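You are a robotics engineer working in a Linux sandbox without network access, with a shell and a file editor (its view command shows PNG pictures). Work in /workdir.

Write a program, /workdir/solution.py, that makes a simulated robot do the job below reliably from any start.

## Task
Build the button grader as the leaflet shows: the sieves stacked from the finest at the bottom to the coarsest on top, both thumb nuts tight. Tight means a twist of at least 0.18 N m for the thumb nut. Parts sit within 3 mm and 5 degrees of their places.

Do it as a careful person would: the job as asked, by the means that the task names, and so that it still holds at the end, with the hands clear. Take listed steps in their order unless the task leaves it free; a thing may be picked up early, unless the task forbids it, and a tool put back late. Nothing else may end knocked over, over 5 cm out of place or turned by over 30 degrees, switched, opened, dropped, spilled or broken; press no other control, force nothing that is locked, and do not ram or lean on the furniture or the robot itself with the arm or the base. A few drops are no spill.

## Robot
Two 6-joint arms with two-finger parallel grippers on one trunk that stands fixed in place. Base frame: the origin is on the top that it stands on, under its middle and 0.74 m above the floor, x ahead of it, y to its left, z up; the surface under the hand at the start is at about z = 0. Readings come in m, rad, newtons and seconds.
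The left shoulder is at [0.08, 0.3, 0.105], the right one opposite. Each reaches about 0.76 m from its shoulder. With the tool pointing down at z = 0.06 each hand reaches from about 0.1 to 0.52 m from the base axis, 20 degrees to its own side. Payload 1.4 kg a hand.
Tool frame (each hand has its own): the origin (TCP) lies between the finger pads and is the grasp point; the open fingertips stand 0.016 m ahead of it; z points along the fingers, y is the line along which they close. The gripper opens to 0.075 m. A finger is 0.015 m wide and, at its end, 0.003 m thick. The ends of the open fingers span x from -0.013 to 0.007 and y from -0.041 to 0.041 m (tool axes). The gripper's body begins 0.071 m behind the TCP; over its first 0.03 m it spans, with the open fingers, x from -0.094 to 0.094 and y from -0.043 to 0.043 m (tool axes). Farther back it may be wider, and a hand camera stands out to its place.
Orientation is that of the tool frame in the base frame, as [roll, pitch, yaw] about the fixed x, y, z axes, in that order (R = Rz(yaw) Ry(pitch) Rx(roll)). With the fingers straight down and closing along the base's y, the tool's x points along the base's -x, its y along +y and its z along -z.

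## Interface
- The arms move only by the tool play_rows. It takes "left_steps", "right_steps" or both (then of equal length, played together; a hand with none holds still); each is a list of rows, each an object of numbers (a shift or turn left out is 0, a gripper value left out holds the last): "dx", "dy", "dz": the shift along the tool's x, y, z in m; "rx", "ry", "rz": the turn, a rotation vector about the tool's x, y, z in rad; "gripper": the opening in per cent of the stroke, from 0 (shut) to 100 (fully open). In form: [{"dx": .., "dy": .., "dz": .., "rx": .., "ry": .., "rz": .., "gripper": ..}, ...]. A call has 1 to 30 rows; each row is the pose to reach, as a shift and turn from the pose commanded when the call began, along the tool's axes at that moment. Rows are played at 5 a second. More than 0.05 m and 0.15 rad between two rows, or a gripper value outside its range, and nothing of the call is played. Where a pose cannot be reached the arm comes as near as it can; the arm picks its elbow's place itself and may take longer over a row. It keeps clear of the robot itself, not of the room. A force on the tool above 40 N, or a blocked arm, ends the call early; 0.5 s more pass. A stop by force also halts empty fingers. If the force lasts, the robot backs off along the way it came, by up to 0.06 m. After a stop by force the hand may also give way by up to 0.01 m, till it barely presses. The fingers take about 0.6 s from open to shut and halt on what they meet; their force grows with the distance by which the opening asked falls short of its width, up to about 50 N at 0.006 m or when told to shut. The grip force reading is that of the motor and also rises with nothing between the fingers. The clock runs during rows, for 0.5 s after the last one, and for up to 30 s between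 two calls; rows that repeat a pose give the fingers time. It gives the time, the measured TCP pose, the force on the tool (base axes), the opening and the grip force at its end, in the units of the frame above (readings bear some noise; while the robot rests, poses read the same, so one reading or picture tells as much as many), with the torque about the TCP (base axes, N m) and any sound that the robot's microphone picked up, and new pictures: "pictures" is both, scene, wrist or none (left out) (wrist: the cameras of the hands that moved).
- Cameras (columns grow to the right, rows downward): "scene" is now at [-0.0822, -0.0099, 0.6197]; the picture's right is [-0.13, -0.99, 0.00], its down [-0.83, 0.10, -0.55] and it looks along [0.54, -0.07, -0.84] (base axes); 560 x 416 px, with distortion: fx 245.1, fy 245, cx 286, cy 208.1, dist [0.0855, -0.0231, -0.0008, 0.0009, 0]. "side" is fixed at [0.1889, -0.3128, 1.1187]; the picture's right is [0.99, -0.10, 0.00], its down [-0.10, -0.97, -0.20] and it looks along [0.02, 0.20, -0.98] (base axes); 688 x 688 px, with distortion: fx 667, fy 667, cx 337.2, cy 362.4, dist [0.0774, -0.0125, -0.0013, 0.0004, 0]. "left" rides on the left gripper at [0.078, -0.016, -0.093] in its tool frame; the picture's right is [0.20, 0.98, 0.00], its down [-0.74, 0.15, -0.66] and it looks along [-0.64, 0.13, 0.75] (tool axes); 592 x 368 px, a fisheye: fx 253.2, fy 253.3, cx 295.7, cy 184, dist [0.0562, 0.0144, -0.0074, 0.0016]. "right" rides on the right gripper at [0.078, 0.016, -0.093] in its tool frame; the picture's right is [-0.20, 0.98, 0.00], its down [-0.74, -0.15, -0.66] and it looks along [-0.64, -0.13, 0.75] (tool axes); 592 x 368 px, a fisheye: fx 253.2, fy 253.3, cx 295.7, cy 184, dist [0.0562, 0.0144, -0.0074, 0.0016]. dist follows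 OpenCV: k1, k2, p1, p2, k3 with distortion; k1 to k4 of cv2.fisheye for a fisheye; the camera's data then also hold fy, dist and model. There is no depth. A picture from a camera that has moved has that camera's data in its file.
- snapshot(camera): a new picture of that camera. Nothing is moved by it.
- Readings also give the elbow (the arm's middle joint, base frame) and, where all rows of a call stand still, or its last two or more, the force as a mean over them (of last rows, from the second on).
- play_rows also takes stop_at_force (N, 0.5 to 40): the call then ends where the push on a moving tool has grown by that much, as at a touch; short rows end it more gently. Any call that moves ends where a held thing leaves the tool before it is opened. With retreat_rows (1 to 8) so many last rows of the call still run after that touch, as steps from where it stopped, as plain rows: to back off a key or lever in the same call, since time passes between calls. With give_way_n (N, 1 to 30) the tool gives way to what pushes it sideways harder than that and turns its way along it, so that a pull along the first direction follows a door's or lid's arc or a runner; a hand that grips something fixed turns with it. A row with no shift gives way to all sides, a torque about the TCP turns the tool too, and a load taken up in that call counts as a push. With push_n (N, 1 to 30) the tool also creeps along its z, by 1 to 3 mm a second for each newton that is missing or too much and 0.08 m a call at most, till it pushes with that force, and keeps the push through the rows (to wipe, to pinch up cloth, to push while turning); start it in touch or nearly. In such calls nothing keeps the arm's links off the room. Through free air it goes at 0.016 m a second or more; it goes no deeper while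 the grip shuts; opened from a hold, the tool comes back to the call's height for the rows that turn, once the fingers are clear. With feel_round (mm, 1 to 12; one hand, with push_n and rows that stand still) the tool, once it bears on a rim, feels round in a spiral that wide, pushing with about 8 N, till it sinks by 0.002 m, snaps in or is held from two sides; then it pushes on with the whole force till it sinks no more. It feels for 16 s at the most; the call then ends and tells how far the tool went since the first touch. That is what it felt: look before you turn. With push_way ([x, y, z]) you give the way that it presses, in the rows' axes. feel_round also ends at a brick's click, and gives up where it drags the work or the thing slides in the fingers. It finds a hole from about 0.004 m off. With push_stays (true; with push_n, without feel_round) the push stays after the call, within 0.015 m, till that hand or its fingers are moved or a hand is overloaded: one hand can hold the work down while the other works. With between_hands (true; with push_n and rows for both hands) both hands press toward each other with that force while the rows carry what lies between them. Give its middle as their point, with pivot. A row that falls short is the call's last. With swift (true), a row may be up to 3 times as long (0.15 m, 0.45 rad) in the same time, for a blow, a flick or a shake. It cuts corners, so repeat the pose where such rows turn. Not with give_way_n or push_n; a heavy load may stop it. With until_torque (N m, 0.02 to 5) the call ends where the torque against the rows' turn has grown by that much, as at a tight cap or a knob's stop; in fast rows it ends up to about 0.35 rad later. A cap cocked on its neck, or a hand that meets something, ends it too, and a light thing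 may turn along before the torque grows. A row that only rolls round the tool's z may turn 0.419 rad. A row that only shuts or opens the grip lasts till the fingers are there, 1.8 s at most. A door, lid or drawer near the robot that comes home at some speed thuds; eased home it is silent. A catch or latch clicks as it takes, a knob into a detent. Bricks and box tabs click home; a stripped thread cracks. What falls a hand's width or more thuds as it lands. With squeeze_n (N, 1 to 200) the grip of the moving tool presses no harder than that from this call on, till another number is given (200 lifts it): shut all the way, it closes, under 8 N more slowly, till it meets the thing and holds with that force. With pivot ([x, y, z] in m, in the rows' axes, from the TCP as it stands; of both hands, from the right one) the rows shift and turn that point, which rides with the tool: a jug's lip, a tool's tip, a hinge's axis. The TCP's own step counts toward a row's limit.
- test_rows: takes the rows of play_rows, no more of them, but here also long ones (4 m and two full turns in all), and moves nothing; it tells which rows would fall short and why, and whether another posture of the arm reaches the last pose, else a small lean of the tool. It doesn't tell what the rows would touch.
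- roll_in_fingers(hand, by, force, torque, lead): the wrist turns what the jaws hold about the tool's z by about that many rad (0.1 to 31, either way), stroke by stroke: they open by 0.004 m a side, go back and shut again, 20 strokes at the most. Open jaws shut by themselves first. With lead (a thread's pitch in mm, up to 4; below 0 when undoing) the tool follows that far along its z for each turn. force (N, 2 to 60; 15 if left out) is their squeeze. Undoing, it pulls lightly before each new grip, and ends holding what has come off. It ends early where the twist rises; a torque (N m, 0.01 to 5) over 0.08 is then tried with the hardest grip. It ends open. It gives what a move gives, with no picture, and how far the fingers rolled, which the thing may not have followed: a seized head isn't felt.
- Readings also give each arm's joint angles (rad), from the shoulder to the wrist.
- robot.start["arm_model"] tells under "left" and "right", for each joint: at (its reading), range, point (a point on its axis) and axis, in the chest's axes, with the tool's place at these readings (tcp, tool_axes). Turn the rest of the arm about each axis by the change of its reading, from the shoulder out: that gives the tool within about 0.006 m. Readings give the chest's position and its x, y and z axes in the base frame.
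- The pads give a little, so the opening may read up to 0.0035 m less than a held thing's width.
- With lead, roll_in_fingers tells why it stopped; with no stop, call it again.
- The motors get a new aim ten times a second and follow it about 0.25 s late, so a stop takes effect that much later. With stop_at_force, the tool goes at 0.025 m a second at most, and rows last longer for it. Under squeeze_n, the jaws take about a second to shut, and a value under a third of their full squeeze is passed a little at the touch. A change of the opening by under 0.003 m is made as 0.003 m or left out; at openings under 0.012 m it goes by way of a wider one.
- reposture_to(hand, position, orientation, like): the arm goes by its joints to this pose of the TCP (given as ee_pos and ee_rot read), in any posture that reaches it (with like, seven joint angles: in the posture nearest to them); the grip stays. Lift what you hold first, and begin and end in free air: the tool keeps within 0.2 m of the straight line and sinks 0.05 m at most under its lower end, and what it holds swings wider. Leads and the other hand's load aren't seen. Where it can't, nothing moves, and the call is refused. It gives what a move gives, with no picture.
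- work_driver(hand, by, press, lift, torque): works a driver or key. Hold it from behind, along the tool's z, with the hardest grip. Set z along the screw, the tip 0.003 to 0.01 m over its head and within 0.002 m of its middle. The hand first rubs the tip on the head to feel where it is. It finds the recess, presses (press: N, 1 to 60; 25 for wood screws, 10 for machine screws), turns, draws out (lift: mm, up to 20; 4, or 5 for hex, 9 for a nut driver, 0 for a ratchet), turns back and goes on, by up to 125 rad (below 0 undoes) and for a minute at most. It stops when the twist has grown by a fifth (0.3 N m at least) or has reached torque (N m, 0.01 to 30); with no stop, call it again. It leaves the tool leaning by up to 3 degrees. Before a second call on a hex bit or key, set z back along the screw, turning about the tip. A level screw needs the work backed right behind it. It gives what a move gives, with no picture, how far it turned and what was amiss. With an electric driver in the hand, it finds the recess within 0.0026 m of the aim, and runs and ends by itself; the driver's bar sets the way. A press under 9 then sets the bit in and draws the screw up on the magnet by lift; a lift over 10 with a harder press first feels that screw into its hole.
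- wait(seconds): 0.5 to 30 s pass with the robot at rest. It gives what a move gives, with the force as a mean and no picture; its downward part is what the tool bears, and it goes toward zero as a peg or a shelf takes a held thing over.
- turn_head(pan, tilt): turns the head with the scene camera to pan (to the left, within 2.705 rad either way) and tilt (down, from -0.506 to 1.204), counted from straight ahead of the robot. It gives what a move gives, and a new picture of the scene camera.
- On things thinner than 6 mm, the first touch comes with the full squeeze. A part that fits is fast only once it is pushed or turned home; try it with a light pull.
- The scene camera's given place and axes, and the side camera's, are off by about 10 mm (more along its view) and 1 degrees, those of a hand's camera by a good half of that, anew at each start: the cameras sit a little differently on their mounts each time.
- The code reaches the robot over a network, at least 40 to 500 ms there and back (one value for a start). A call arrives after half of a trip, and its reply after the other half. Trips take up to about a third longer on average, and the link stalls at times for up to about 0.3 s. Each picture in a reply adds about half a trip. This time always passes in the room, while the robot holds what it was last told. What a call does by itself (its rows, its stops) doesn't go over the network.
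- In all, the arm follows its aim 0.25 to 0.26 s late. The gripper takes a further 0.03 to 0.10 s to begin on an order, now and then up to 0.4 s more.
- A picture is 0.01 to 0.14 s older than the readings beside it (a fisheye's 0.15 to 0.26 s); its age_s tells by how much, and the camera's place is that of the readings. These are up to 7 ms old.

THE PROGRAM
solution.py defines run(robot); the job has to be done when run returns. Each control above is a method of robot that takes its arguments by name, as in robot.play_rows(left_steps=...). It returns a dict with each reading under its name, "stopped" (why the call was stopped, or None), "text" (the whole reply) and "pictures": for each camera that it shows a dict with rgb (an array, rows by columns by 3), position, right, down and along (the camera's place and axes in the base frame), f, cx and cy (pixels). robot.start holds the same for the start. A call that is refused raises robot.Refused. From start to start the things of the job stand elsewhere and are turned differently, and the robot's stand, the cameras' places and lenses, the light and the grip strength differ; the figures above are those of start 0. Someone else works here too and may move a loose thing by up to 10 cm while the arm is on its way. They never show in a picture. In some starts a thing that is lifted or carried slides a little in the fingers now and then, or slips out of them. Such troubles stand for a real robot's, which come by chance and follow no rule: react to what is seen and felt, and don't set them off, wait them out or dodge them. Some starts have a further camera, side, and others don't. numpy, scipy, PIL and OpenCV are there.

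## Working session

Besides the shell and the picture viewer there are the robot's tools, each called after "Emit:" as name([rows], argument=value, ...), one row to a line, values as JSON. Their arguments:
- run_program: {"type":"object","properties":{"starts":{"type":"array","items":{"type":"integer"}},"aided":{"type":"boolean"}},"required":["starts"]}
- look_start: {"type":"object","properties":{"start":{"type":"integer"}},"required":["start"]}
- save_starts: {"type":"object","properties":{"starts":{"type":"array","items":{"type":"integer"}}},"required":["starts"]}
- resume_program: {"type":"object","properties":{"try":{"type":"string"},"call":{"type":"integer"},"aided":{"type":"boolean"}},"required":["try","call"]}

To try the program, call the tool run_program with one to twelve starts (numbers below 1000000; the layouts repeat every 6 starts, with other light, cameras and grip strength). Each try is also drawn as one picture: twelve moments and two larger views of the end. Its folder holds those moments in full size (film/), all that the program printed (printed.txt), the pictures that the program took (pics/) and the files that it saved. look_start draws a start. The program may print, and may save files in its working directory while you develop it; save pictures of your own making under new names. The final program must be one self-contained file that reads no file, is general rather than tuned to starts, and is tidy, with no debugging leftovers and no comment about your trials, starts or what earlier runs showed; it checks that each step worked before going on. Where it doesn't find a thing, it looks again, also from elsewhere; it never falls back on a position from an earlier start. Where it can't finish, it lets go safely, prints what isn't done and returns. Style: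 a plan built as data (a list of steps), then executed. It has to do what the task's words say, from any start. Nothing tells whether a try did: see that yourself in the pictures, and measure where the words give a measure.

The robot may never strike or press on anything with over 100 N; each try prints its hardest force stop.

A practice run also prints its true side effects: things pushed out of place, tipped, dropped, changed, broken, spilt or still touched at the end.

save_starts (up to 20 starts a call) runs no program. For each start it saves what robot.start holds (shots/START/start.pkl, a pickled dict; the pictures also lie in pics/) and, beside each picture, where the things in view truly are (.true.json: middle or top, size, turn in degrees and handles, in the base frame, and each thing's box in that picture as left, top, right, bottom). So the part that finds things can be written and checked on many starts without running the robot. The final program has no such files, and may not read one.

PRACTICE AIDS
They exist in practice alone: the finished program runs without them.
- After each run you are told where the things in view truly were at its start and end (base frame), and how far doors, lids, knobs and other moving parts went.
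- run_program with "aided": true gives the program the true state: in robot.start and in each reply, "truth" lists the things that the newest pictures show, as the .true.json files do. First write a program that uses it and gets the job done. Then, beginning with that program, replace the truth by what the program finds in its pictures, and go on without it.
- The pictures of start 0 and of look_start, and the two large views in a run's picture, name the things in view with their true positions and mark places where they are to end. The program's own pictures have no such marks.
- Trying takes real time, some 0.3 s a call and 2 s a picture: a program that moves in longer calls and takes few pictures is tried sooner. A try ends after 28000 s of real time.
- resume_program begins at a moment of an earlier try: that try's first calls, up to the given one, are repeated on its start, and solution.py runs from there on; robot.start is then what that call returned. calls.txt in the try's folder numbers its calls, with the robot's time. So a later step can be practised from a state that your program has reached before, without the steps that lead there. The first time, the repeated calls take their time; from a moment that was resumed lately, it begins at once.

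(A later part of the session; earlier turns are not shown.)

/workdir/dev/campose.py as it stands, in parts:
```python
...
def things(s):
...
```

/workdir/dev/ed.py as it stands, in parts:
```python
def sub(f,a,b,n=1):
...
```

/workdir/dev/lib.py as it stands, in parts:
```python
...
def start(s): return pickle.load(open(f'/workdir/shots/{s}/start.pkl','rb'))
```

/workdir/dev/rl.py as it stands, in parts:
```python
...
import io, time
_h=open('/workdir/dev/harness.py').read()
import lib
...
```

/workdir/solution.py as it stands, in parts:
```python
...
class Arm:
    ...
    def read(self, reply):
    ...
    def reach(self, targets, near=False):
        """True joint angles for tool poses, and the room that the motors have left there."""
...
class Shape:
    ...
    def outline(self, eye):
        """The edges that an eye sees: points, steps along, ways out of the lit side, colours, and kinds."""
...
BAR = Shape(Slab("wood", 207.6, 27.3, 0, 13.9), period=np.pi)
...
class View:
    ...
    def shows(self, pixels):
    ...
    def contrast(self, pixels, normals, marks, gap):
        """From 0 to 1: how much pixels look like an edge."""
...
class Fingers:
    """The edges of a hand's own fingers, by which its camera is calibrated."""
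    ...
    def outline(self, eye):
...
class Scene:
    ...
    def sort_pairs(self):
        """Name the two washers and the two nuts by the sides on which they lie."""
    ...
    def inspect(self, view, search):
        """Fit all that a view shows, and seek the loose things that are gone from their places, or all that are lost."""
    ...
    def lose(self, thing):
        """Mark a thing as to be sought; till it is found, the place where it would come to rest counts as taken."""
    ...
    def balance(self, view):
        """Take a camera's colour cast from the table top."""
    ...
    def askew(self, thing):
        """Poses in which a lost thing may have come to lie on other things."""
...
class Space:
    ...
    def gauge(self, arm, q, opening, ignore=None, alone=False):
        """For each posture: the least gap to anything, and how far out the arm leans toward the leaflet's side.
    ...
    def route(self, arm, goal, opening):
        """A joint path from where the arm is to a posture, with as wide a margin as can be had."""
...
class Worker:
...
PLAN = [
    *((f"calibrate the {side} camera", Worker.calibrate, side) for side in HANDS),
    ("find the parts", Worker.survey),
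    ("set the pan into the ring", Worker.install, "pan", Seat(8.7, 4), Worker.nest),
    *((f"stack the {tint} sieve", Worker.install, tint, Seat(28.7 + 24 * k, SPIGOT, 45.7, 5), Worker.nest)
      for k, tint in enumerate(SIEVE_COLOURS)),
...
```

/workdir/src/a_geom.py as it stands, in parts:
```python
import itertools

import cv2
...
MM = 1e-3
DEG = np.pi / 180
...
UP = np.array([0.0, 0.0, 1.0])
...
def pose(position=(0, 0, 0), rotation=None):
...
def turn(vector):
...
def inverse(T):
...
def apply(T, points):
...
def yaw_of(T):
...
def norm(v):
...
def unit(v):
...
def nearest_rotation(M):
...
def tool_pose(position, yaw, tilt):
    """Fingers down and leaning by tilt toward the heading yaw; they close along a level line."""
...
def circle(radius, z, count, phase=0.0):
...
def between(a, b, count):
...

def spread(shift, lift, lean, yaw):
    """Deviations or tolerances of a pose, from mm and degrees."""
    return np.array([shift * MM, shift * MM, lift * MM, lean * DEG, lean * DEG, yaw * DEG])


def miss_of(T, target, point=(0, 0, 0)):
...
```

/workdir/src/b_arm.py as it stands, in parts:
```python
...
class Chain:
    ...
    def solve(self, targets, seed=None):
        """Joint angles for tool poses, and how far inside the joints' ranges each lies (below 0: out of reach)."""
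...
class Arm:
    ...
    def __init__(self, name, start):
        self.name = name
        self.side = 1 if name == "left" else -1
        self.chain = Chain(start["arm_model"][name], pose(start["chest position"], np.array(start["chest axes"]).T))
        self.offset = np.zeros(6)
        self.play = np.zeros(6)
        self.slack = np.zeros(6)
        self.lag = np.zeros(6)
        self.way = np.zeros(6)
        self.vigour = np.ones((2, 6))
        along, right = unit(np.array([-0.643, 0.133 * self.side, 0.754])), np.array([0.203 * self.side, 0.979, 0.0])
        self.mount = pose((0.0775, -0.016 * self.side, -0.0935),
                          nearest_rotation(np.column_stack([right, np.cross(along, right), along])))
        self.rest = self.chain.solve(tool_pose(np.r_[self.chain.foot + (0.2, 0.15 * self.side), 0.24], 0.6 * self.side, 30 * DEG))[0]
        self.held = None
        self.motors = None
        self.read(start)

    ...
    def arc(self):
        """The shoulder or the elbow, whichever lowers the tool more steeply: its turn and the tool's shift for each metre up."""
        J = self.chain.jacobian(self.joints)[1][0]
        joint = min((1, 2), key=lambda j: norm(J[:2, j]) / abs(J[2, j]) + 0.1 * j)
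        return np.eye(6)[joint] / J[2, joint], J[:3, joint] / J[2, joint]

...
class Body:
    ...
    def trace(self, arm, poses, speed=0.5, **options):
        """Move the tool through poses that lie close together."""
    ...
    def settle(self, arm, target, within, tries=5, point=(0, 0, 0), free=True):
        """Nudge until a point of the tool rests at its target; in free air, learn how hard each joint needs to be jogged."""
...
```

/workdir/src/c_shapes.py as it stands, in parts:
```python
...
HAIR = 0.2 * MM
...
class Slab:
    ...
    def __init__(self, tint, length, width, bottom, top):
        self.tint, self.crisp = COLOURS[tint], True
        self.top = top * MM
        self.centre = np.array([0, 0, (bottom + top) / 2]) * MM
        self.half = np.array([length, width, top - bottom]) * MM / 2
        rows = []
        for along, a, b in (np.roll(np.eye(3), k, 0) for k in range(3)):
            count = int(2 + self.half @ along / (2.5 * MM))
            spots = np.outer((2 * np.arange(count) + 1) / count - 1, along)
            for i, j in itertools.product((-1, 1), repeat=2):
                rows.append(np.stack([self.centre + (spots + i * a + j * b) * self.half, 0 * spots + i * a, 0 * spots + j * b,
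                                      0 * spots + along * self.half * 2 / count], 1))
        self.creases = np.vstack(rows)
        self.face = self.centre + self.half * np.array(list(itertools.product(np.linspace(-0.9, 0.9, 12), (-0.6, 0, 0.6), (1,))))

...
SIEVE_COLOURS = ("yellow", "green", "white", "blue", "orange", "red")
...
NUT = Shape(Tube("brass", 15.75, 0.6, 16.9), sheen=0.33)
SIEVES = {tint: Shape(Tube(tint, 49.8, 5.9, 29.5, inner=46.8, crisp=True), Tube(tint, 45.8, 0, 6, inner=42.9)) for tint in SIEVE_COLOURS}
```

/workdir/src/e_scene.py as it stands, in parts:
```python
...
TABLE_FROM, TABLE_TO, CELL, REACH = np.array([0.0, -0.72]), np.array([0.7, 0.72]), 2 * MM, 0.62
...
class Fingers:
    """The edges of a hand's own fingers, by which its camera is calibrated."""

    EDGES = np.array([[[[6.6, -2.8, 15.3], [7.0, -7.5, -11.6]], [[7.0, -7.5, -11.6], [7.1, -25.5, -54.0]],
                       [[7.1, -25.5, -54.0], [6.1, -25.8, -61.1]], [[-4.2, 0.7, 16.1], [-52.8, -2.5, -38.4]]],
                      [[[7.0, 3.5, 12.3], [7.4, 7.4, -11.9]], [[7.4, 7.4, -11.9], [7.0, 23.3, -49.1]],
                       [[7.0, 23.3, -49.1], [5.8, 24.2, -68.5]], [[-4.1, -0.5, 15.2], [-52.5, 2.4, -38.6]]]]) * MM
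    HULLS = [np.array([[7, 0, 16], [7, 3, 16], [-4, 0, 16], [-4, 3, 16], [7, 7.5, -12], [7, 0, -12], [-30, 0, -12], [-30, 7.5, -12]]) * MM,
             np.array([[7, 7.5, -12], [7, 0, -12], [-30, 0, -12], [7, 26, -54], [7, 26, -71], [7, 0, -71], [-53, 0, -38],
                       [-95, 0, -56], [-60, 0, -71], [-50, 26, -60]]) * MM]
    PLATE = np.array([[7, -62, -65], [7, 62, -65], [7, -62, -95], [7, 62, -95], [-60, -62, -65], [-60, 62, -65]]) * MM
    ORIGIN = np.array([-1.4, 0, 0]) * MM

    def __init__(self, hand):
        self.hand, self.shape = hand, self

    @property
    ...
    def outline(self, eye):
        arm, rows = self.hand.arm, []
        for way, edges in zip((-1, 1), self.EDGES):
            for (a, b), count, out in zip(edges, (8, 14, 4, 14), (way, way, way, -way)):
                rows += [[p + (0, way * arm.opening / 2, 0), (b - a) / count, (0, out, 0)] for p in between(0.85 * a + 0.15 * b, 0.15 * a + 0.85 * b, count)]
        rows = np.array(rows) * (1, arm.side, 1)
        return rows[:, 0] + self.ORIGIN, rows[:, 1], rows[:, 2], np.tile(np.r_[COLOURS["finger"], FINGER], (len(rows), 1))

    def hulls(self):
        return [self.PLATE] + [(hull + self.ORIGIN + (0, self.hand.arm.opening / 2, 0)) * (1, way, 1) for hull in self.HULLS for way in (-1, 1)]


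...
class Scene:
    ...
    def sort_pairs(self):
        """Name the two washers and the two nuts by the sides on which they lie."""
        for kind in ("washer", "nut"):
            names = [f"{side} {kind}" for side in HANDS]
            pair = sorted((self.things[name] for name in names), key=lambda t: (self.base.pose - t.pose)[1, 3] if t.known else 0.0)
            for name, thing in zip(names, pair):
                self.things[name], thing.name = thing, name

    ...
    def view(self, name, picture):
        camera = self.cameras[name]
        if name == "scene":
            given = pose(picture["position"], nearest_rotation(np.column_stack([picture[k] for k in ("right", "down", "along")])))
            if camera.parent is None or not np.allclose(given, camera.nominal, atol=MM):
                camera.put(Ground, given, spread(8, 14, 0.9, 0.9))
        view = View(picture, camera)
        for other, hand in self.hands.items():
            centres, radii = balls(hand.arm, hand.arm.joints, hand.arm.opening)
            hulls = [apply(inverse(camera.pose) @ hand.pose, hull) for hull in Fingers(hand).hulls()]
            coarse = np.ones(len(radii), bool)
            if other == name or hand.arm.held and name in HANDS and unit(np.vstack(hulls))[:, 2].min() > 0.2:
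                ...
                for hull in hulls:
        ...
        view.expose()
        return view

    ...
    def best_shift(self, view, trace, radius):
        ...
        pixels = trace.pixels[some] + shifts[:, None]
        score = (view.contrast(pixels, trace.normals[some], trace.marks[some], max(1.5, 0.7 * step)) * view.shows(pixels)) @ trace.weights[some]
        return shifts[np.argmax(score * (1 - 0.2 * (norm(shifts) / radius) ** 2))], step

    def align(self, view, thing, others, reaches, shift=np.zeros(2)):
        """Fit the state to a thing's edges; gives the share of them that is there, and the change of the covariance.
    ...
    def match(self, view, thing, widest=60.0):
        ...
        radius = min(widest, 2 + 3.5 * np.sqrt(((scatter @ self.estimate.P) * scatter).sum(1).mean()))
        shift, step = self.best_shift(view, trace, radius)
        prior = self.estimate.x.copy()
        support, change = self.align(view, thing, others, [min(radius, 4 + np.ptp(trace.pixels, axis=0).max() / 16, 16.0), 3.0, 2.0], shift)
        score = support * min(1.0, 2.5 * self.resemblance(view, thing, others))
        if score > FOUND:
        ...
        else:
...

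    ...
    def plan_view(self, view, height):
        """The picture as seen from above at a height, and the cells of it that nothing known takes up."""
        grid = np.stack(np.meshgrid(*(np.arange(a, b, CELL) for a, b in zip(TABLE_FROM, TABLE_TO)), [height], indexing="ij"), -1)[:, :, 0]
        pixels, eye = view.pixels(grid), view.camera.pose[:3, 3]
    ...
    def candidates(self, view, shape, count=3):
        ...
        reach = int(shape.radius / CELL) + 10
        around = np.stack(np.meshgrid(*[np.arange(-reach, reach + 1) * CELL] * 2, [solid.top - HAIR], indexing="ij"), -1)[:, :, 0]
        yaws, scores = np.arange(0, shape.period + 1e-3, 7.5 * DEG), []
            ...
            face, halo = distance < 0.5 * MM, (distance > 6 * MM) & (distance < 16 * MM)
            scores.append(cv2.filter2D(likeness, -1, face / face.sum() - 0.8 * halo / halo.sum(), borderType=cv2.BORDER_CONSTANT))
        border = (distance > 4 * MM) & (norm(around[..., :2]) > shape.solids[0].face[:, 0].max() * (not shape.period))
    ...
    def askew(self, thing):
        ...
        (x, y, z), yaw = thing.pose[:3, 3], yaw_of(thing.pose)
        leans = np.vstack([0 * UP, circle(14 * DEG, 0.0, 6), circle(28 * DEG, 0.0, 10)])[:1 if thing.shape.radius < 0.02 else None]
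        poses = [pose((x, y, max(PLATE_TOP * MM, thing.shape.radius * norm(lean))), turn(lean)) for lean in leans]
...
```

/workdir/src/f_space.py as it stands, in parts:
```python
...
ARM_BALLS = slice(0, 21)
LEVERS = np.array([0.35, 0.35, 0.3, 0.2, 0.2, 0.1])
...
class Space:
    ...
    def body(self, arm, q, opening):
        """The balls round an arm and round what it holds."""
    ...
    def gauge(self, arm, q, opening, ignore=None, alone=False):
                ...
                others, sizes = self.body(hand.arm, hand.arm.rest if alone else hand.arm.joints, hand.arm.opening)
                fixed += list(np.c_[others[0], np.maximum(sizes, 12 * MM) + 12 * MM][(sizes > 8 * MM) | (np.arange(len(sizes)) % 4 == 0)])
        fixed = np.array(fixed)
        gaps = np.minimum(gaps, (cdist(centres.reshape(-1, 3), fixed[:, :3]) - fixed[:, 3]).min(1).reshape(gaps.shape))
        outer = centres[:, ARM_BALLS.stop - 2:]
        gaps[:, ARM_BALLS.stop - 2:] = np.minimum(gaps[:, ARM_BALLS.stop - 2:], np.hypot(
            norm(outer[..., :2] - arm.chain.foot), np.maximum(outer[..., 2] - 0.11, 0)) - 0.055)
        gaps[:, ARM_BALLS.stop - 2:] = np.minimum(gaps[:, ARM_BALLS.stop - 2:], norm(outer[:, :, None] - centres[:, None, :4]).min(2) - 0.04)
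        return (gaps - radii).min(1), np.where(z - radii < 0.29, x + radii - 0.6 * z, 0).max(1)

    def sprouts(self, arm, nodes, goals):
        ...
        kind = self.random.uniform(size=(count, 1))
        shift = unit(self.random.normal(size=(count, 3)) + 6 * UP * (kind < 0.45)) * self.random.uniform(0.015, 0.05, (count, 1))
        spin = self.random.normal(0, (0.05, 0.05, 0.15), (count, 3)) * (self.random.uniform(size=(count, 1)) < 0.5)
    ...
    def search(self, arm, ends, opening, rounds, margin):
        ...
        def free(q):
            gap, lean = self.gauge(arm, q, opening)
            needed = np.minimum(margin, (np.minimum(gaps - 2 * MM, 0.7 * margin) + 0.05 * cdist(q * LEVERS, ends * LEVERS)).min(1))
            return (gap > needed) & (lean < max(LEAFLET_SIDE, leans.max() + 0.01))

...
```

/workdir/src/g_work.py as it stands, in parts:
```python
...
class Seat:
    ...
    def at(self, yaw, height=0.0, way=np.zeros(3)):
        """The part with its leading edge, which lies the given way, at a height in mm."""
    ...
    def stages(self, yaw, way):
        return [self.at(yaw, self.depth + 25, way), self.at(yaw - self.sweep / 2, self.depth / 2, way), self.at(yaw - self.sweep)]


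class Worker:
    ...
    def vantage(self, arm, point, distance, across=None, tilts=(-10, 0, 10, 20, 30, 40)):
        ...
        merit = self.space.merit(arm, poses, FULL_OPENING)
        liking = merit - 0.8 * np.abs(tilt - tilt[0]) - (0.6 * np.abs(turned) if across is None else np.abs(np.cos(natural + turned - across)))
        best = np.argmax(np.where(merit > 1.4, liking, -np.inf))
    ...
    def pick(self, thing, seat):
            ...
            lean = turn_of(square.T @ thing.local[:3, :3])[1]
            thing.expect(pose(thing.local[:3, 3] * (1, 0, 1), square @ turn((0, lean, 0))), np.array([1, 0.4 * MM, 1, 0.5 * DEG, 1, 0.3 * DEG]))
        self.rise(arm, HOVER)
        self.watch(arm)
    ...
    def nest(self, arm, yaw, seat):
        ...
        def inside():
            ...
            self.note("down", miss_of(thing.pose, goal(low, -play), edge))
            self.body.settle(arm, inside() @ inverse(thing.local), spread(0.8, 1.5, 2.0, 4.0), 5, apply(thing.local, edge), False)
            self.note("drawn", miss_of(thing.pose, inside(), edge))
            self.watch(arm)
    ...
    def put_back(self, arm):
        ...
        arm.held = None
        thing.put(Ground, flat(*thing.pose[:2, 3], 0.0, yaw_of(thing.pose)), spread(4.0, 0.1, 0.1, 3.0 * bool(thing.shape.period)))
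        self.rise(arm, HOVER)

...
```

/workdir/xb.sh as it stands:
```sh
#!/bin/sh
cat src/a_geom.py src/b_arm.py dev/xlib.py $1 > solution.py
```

```bash
cd /workdir && cp -r src dev/src_bak8 && cat > /tmp/e2.py <<'EOF'
import sys; sys.path.insert(0,'/workdir/dev')
from ed import sub
sub('src/a_geom.py',"import itertools\n",'''"""Builds the button grader: pan, six sieves, lid, clamp bar, two washers and two thumb nuts.

A Kalman filter keeps the arms' errors, the cameras' mounts and the parts' poses; it is fed by fitting the parts'
outlines to pictures. Each part is lined up with its place by sight, put in, and looked at again. PLAN, at the end
of the file, lists the steps.
"""
import itertools
''')
sub('src/a_geom.py',"count)\n\n\n\ndef spread","count)\n\n\ndef spread")
sub('src/a_geom.py',"def spread(shift",'''def grid_of(xs, ys, z):
    return np.stack(np.broadcast_arrays(xs[:, None], ys, z), -1)


def spread(shift''')
f='src/b_arm.py'
sub(f,"        self.rest = self.chain.solve(tool_pose(np.r_[self.chain.foot + (0.2, 0.15 * self.side), 0.24], 0.6 * self.side, 30 * DEG))[0]",
"        parked = tool_pose(np.r_[self.chain.foot + (0.2, 0.15 * self.side), 0.24], 0.6 * self.side, 30 * DEG)\n        self.rest = self.chain.solve(parked)[0]")
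sub(f,'"""The shoulder or the elbow, whichever lowers the tool more steeply: its turn and the tool\'s shift for each metre up."""',
'"""The shoulder or the elbow, whichever lowers the tool more steeply: its turn and the tool\'s shift per metre up."""')
f='src/c_shapes.py'
sub(f,"self.face = self.centre + self.half * np.array(list(itertools.product(np.linspace(-0.9, 0.9, 12), (-0.6, 0, 0.6), (1,))))",
"self.face = self.centre + self.half * grid_of(np.linspace(-0.9, 0.9, 12), (-0.6, 0, 0.6), 1.0).reshape(-1, 3)")
sub(f,"inner=42.9)) for tint in SIEVE_COLOURS}","inner=42.9))\n          for tint in SIEVE_COLOURS}")
f='src/e_scene.py'
sub(f,"[7, 7.5, -12], [7, 0, -12], [-30, 0, -12], [-30, 7.5, -12]]) * MM,","[7, 7.5, -12], [7, 0, -12], [-30, 0, -12],\n                       [-30, 7.5, -12]]) * MM,")
sub(f,"(0, out, 0)] for p in between(","(0, out, 0)]\n                         for p in between(")
sub(f,"        return [self.PLATE] + [(hull + self.ORIGIN + (0, self.hand.arm.opening / 2, 0)) * (1, way, 1) for hull in self.HULLS for way in (-1, 1)]",
"        aside = (0, self.hand.arm.opening / 2, 0)\n        return [self.PLATE] + [(hull + self.ORIGIN + aside) * (1, way, 1) for hull in self.HULLS for way in (-1, 1)]")
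sub(f,"            pair = sorted((self.things[name] for name in names), key=lambda t: (self.base.pose - t.pose)[1, 3] if t.known else 0.0)",
"            pair = sorted(map(self.things.get, names), key=lambda t: (self.base.pose - t.pose)[1, 3] if t.known else 0.0)")
sub(f,'''            given = pose(picture["position"], nearest_rotation(np.column_stack([picture[k] for k in ("right", "down", "along")])))''',
'''            axes = np.column_stack([picture[k] for k in ("right", "down", "along")])
            given = pose(picture["position"], nearest_rotation(axes))''')
sub(f,"        score = (view.contrast(pixels, trace.normals[some], trace.marks[some], max(1.5, 0.7 * step)) * view.shows(pixels)) @ trace.weights[some]\n        return shifts[np.argmax(score * (1 - 0.2 * (norm(shifts) / radius) ** 2))], step",
"        contrast = view.contrast(pixels, trace.normals[some], trace.marks[some], max(1.5, 0.7 * step))\n        score = (contrast * view.shows(pixels)) @ trace.weights[some]\n        return shifts[np.argmax(score * (1 - 0.2 * (norm(shifts) / radius) ** 2))]")
sub(f,"""        shift, step = self.best_shift(view, trace, radius)
        prior = self.estimate.x.copy()
        support, change = self.align(view, thing, others, [min(radius, 4 + np.ptp(trace.pixels, axis=0).max() / 16, 16.0), 3.0, 2.0], shift)
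""","""        prior, reach = self.estimate.x.copy(), min(radius, 4 + np.ptp(trace.pixels, axis=0).max() / 16, 16.0)
        support, change = self.align(view, thing, others, [reach, 3.0, 2.0], self.best_shift(view, trace, radius))
""")
sub(f,'''grid = np.stack(np.meshgrid(*(np.arange(a, b, CELL) for a, b in zip(TABLE_FROM, TABLE_TO)), [height], indexing="ij"), -1)[:, :, 0]''',
'''grid = grid_of(*(np.arange(a, b, CELL) for a, b in zip(TABLE_FROM, TABLE_TO)), height)''')
sub(f,'''around = np.stack(np.meshgrid(*[np.arange(-reach, reach + 1) * CELL] * 2, [solid.top - HAIR], indexing="ij"), -1)[:, :, 0]''',
'''around = grid_of(*[np.arange(-reach, reach + 1) * CELL] * 2, solid.top - HAIR)''')
sub(f,"            scores.append(cv2.filter2D(likeness, -1, face / face.sum() - 0.8 * halo / halo.sum(), borderType=cv2.BORDER_CONSTANT))",
"            pattern = face / face.sum() - 0.8 * halo / halo.sum()\n            scores.append(cv2.filter2D(likeness, -1, pattern, borderType=cv2.BORDER_CONSTANT))")
sub(f,"        leans = np.vstack([0 * UP, circle(14 * DEG, 0.0, 6), circle(28 * DEG, 0.0, 10)])[:1 if thing.shape.radius < 0.02 else None]",
"        leans = [0 * UP] if thing.shape.radius < 0.02 else [0 * UP, *circle(14 * DEG, 0.0, 6), *circle(28 * DEG, 0.0, 10)]")
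f='src/f_space.py'
sub(f,"                fixed += list(np.c_[others[0], np.maximum(sizes, 12 * MM) + 12 * MM][(sizes > 8 * MM) | (np.arange(len(sizes)) % 4 == 0)])",
"                some = (sizes > 8 * MM) | (np.arange(len(sizes)) % 4 == 0)\n                fixed += list(np.c_[others[0], np.maximum(sizes, 12 * MM) + 12 * MM][some])")
sub(f,"""        outer = centres[:, ARM_BALLS.stop - 2:]
        gaps[:, ARM_BALLS.stop - 2:] = np.minimum(gaps[:, ARM_BALLS.stop - 2:], np.hypot(
            norm(outer[..., :2] - arm.chain.foot), np.maximum(outer[..., 2] - 0.11, 0)) - 0.055)
        gaps[:, ARM_BALLS.stop - 2:] = np.minimum(gaps[:, ARM_BALLS.stop - 2:], norm(outer[:, :, None] - centres[:, None, :4]).min(2) - 0.04)
""","""        outer = np.s_[:, ARM_BALLS.stop - 2:]
        to_foot = np.hypot(norm(centres[outer][..., :2] - arm.chain.foot), np.maximum(z[outer] - 0.11, 0)) - 0.055
        to_upper_arm = norm(centres[outer][:, :, None] - centres[:, None, :4]).min(2) - 0.04
        gaps[outer] = np.min([gaps[outer], to_foot, to_upper_arm], axis=0)
""")
sub(f,"        shift = unit(self.random.normal(size=(count, 3)) + 6 * UP * (kind < 0.45)) * self.random.uniform(0.015, 0.05, (count, 1))",
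"        way = unit(self.random.normal(size=(count, 3)) + 6 * UP * (kind < 0.45))\n        shift = way * self.random.uniform(0.015, 0.05, (count, 1))")
sub(f,"""            needed = np.minimum(margin, (np.minimum(gaps - 2 * MM, 0.7 * margin) + 0.05 * cdist(q * LEVERS, ends * LEVERS)).min(1))
            return (gap > needed)""","""            needed = np.minimum(gaps - 2 * MM, 0.7 * margin) + 0.05 * cdist(q * LEVERS, ends * LEVERS)
            return (gap > np.minimum(margin, needed.min(1)))""")
f='src/g_work.py'
sub(f,"self.depth / 2, way), self.at(yaw - self.sweep)]","self.depth / 2, way),\n                self.at(yaw - self.sweep)]")
sub(f,"        liking = merit - 0.8 * np.abs(tilt - tilt[0]) - (0.6 * np.abs(turned) if across is None else np.abs(np.cos(natural + turned - across)))",
"        awry = 0.6 * np.abs(turned) if across is None else np.abs(np.cos(natural + turned - across))\n        liking = merit - 0.8 * np.abs(tilt - tilt[0]) - awry")
sub(f,"turn((0, lean, 0))), np.array([1, 0.4 * MM,","turn((0, lean, 0))),\n                         np.array([1, 0.4 * MM,")
sub(f,"            self.body.settle(arm, inside() @ inverse(thing.local), spread(0.8, 1.5, 2.0, 4.0), 5, apply(thing.local, edge), False)",
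"            self.body.settle(arm, inside() @ inverse(thing.local), spread(0.8, 1.5, 2.0, 4.0),\n                             point=apply(thing.local, edge), free=False)")
sub(f,"yaw_of(thing.pose)), spread(4.0, 0.1, 0.1, 3.0 *","yaw_of(thing.pose)),\n                  spread(4.0, 0.1, 0.1, 3.0 *")
EOF
python3 /tmp/e2.py && ./build.sh && awk 'length>128' solution.py | wc -l && python3 /tmp/unused.py; cat dev/t3.py | head -30; sed -n 1,40p dev/rl.py
```

```text
0
flanks {'eye'}
outline {'eye'}
from vis import *
import time
ims=[]
for s in range(20):
    st=start(s); arms,sc=fresh(st); t0=time.time()
    tr=truth_of(json.load(open(f'shots/{s}/pics/000_scene.true.json'))['things'])
    v=sc.view('scene',st['pictures']['scene']); sc.balance(v)
    sco=sc.inspect(v,True); e=errs(sc,tr)
    print(s,round(time.time()-t0,1),v.camera.cast*100,' '.join(f"{t.name[:3]}:{norm(e[t.name]):.0f}/{(sco[t] or 0)*100:.0f}" if t.known else f'{t.name[:3]}:--' for t in sc.things.values()))
    print(*(f"   {t.name} {t.pose[:2,3]}" for t in sc.known() if norm(e[t.name])>50),end='')
    if s in (0,4): ims.append(overlay(sc,v,st['pictures']['scene']['rgb'],1.6))
mont(ims,2,1,'view/a.png')
from vis import *
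import io, time
_h=open('/workdir/dev/harness.py').read()
import lib
_ns=vars(lib); _ns['CONFIG']={}
exec(compile(_h[:_h.index('def log(')],'harness','exec'),_ns)
thaw,freeze=_ns['thaw'],_ns['freeze']
def ck(run,call): return thaw(pickle.load(open(f'/workdir/runs/{run}/ck_{call}.pkl','rb'))[1])
def looks(run):
    out={}
    with open(f'/workdir/runs/{run}/looks.pkl','rb') as f:
        while True:
            try: d=pickle.load(f)
            except EOFError: break
            out[d['call']]=d
    return out
def trail(run): return pickle.load(open(f'/workdir/runs/{run}/trail.pkl','rb'))
def pic_of(run,d):
    if 'png' in d: return dict(d['pic'],rgb=cv2.imdecode(d['png'],1)[...,::-1].copy())
    fs=[f for f in sorted(glob.glob(f'/workdir/runs/{run}/pics/*.png')) if '/000_' not in f and '026_scene' not in f]
    return dict(d['pic'],rgb=cv2.imread(fs[sorted(looks(run)).index(d['call'])])[...,::-1].copy())
    fs=glob.glob(f"/workdir/runs/{run}/pics/{d['call']:03d}_{d['cam']}.png")
    return dict(d['pic'],rgb=cv2.imread(fs[0])[...,::-1].copy())
def replay(run,call,zoom=2,gamma=0.8,observe=True,L=None):
    d=(L or looks(run))[call]; w=thaw(d['state']); p=pic_of(run,d); v=w.scene.view(d['cam'],p)
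    sc=w.scene.observe(v,w.scene.known()) if observe else {}
    return w,v,p,sc,overlay(w.scene,v,p['rgb'],zoom,gamma=gamma)
```

```bash
cd /workdir && cat > /tmp/eq.py <<'EOF'
import glob,pickle,types,numpy as np
def load(d):
    m=types.ModuleType('m'); exec(''.join(open(f).read() for f in sorted(glob.glob(d+'/*.py'))),m.__dict__); return m
A=load('/workdir/dev/src_bak8'); B=types.ModuleType('b'); exec(open('/workdir/solution.py').read(),B.__dict__)
for s in (0,3,7):
    st=pickle.load(open(f'/workdir/shots/{s}/start.pkl','rb')); out=[]
    for M in (A,B):
        w=M.Worker(types.SimpleNamespace(start=st)); v=w.scene.view('scene',st['pictures']['scene']); w.scene.balance(v); w.scene.inspect(v,True)
        v=w.scene.view('left',st['pictures']['left']); w.scene.inspect(v,True); w.scene.sort_pairs()
        arm=w.arms['left']; q=arm.joints+np.random.default_rng(1).normal(0,0.6,(200,6))
        g=w.space.gauge(arm,q,0.05); path=w.space.route(arm,arm.reach(M.tool_pose((0.3,-0.25,0.1),-1.0,0.4))[0],0.07)
        t=w.things['red']; w.scene.lose(t); ask=w.scene.askew(t)
        out.append(np.concatenate([w.scene.estimate.x,g[0],g[1],np.ravel(path),np.ravel(ask),M.Fingers(w.scene.hands['left']).outline(0)[0].ravel(),M.BAR.solids[0].face.ravel()]))
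    print(s,out[0].shape,np.abs(out[0]-out[1]).max())
EOF
python3 /tmp/eq.py; cp solution.py dev/final_v1.py
```

```text
0 (1164,) 0.0
3 (1158,) 0.0
7 (1164,) 0.0
```

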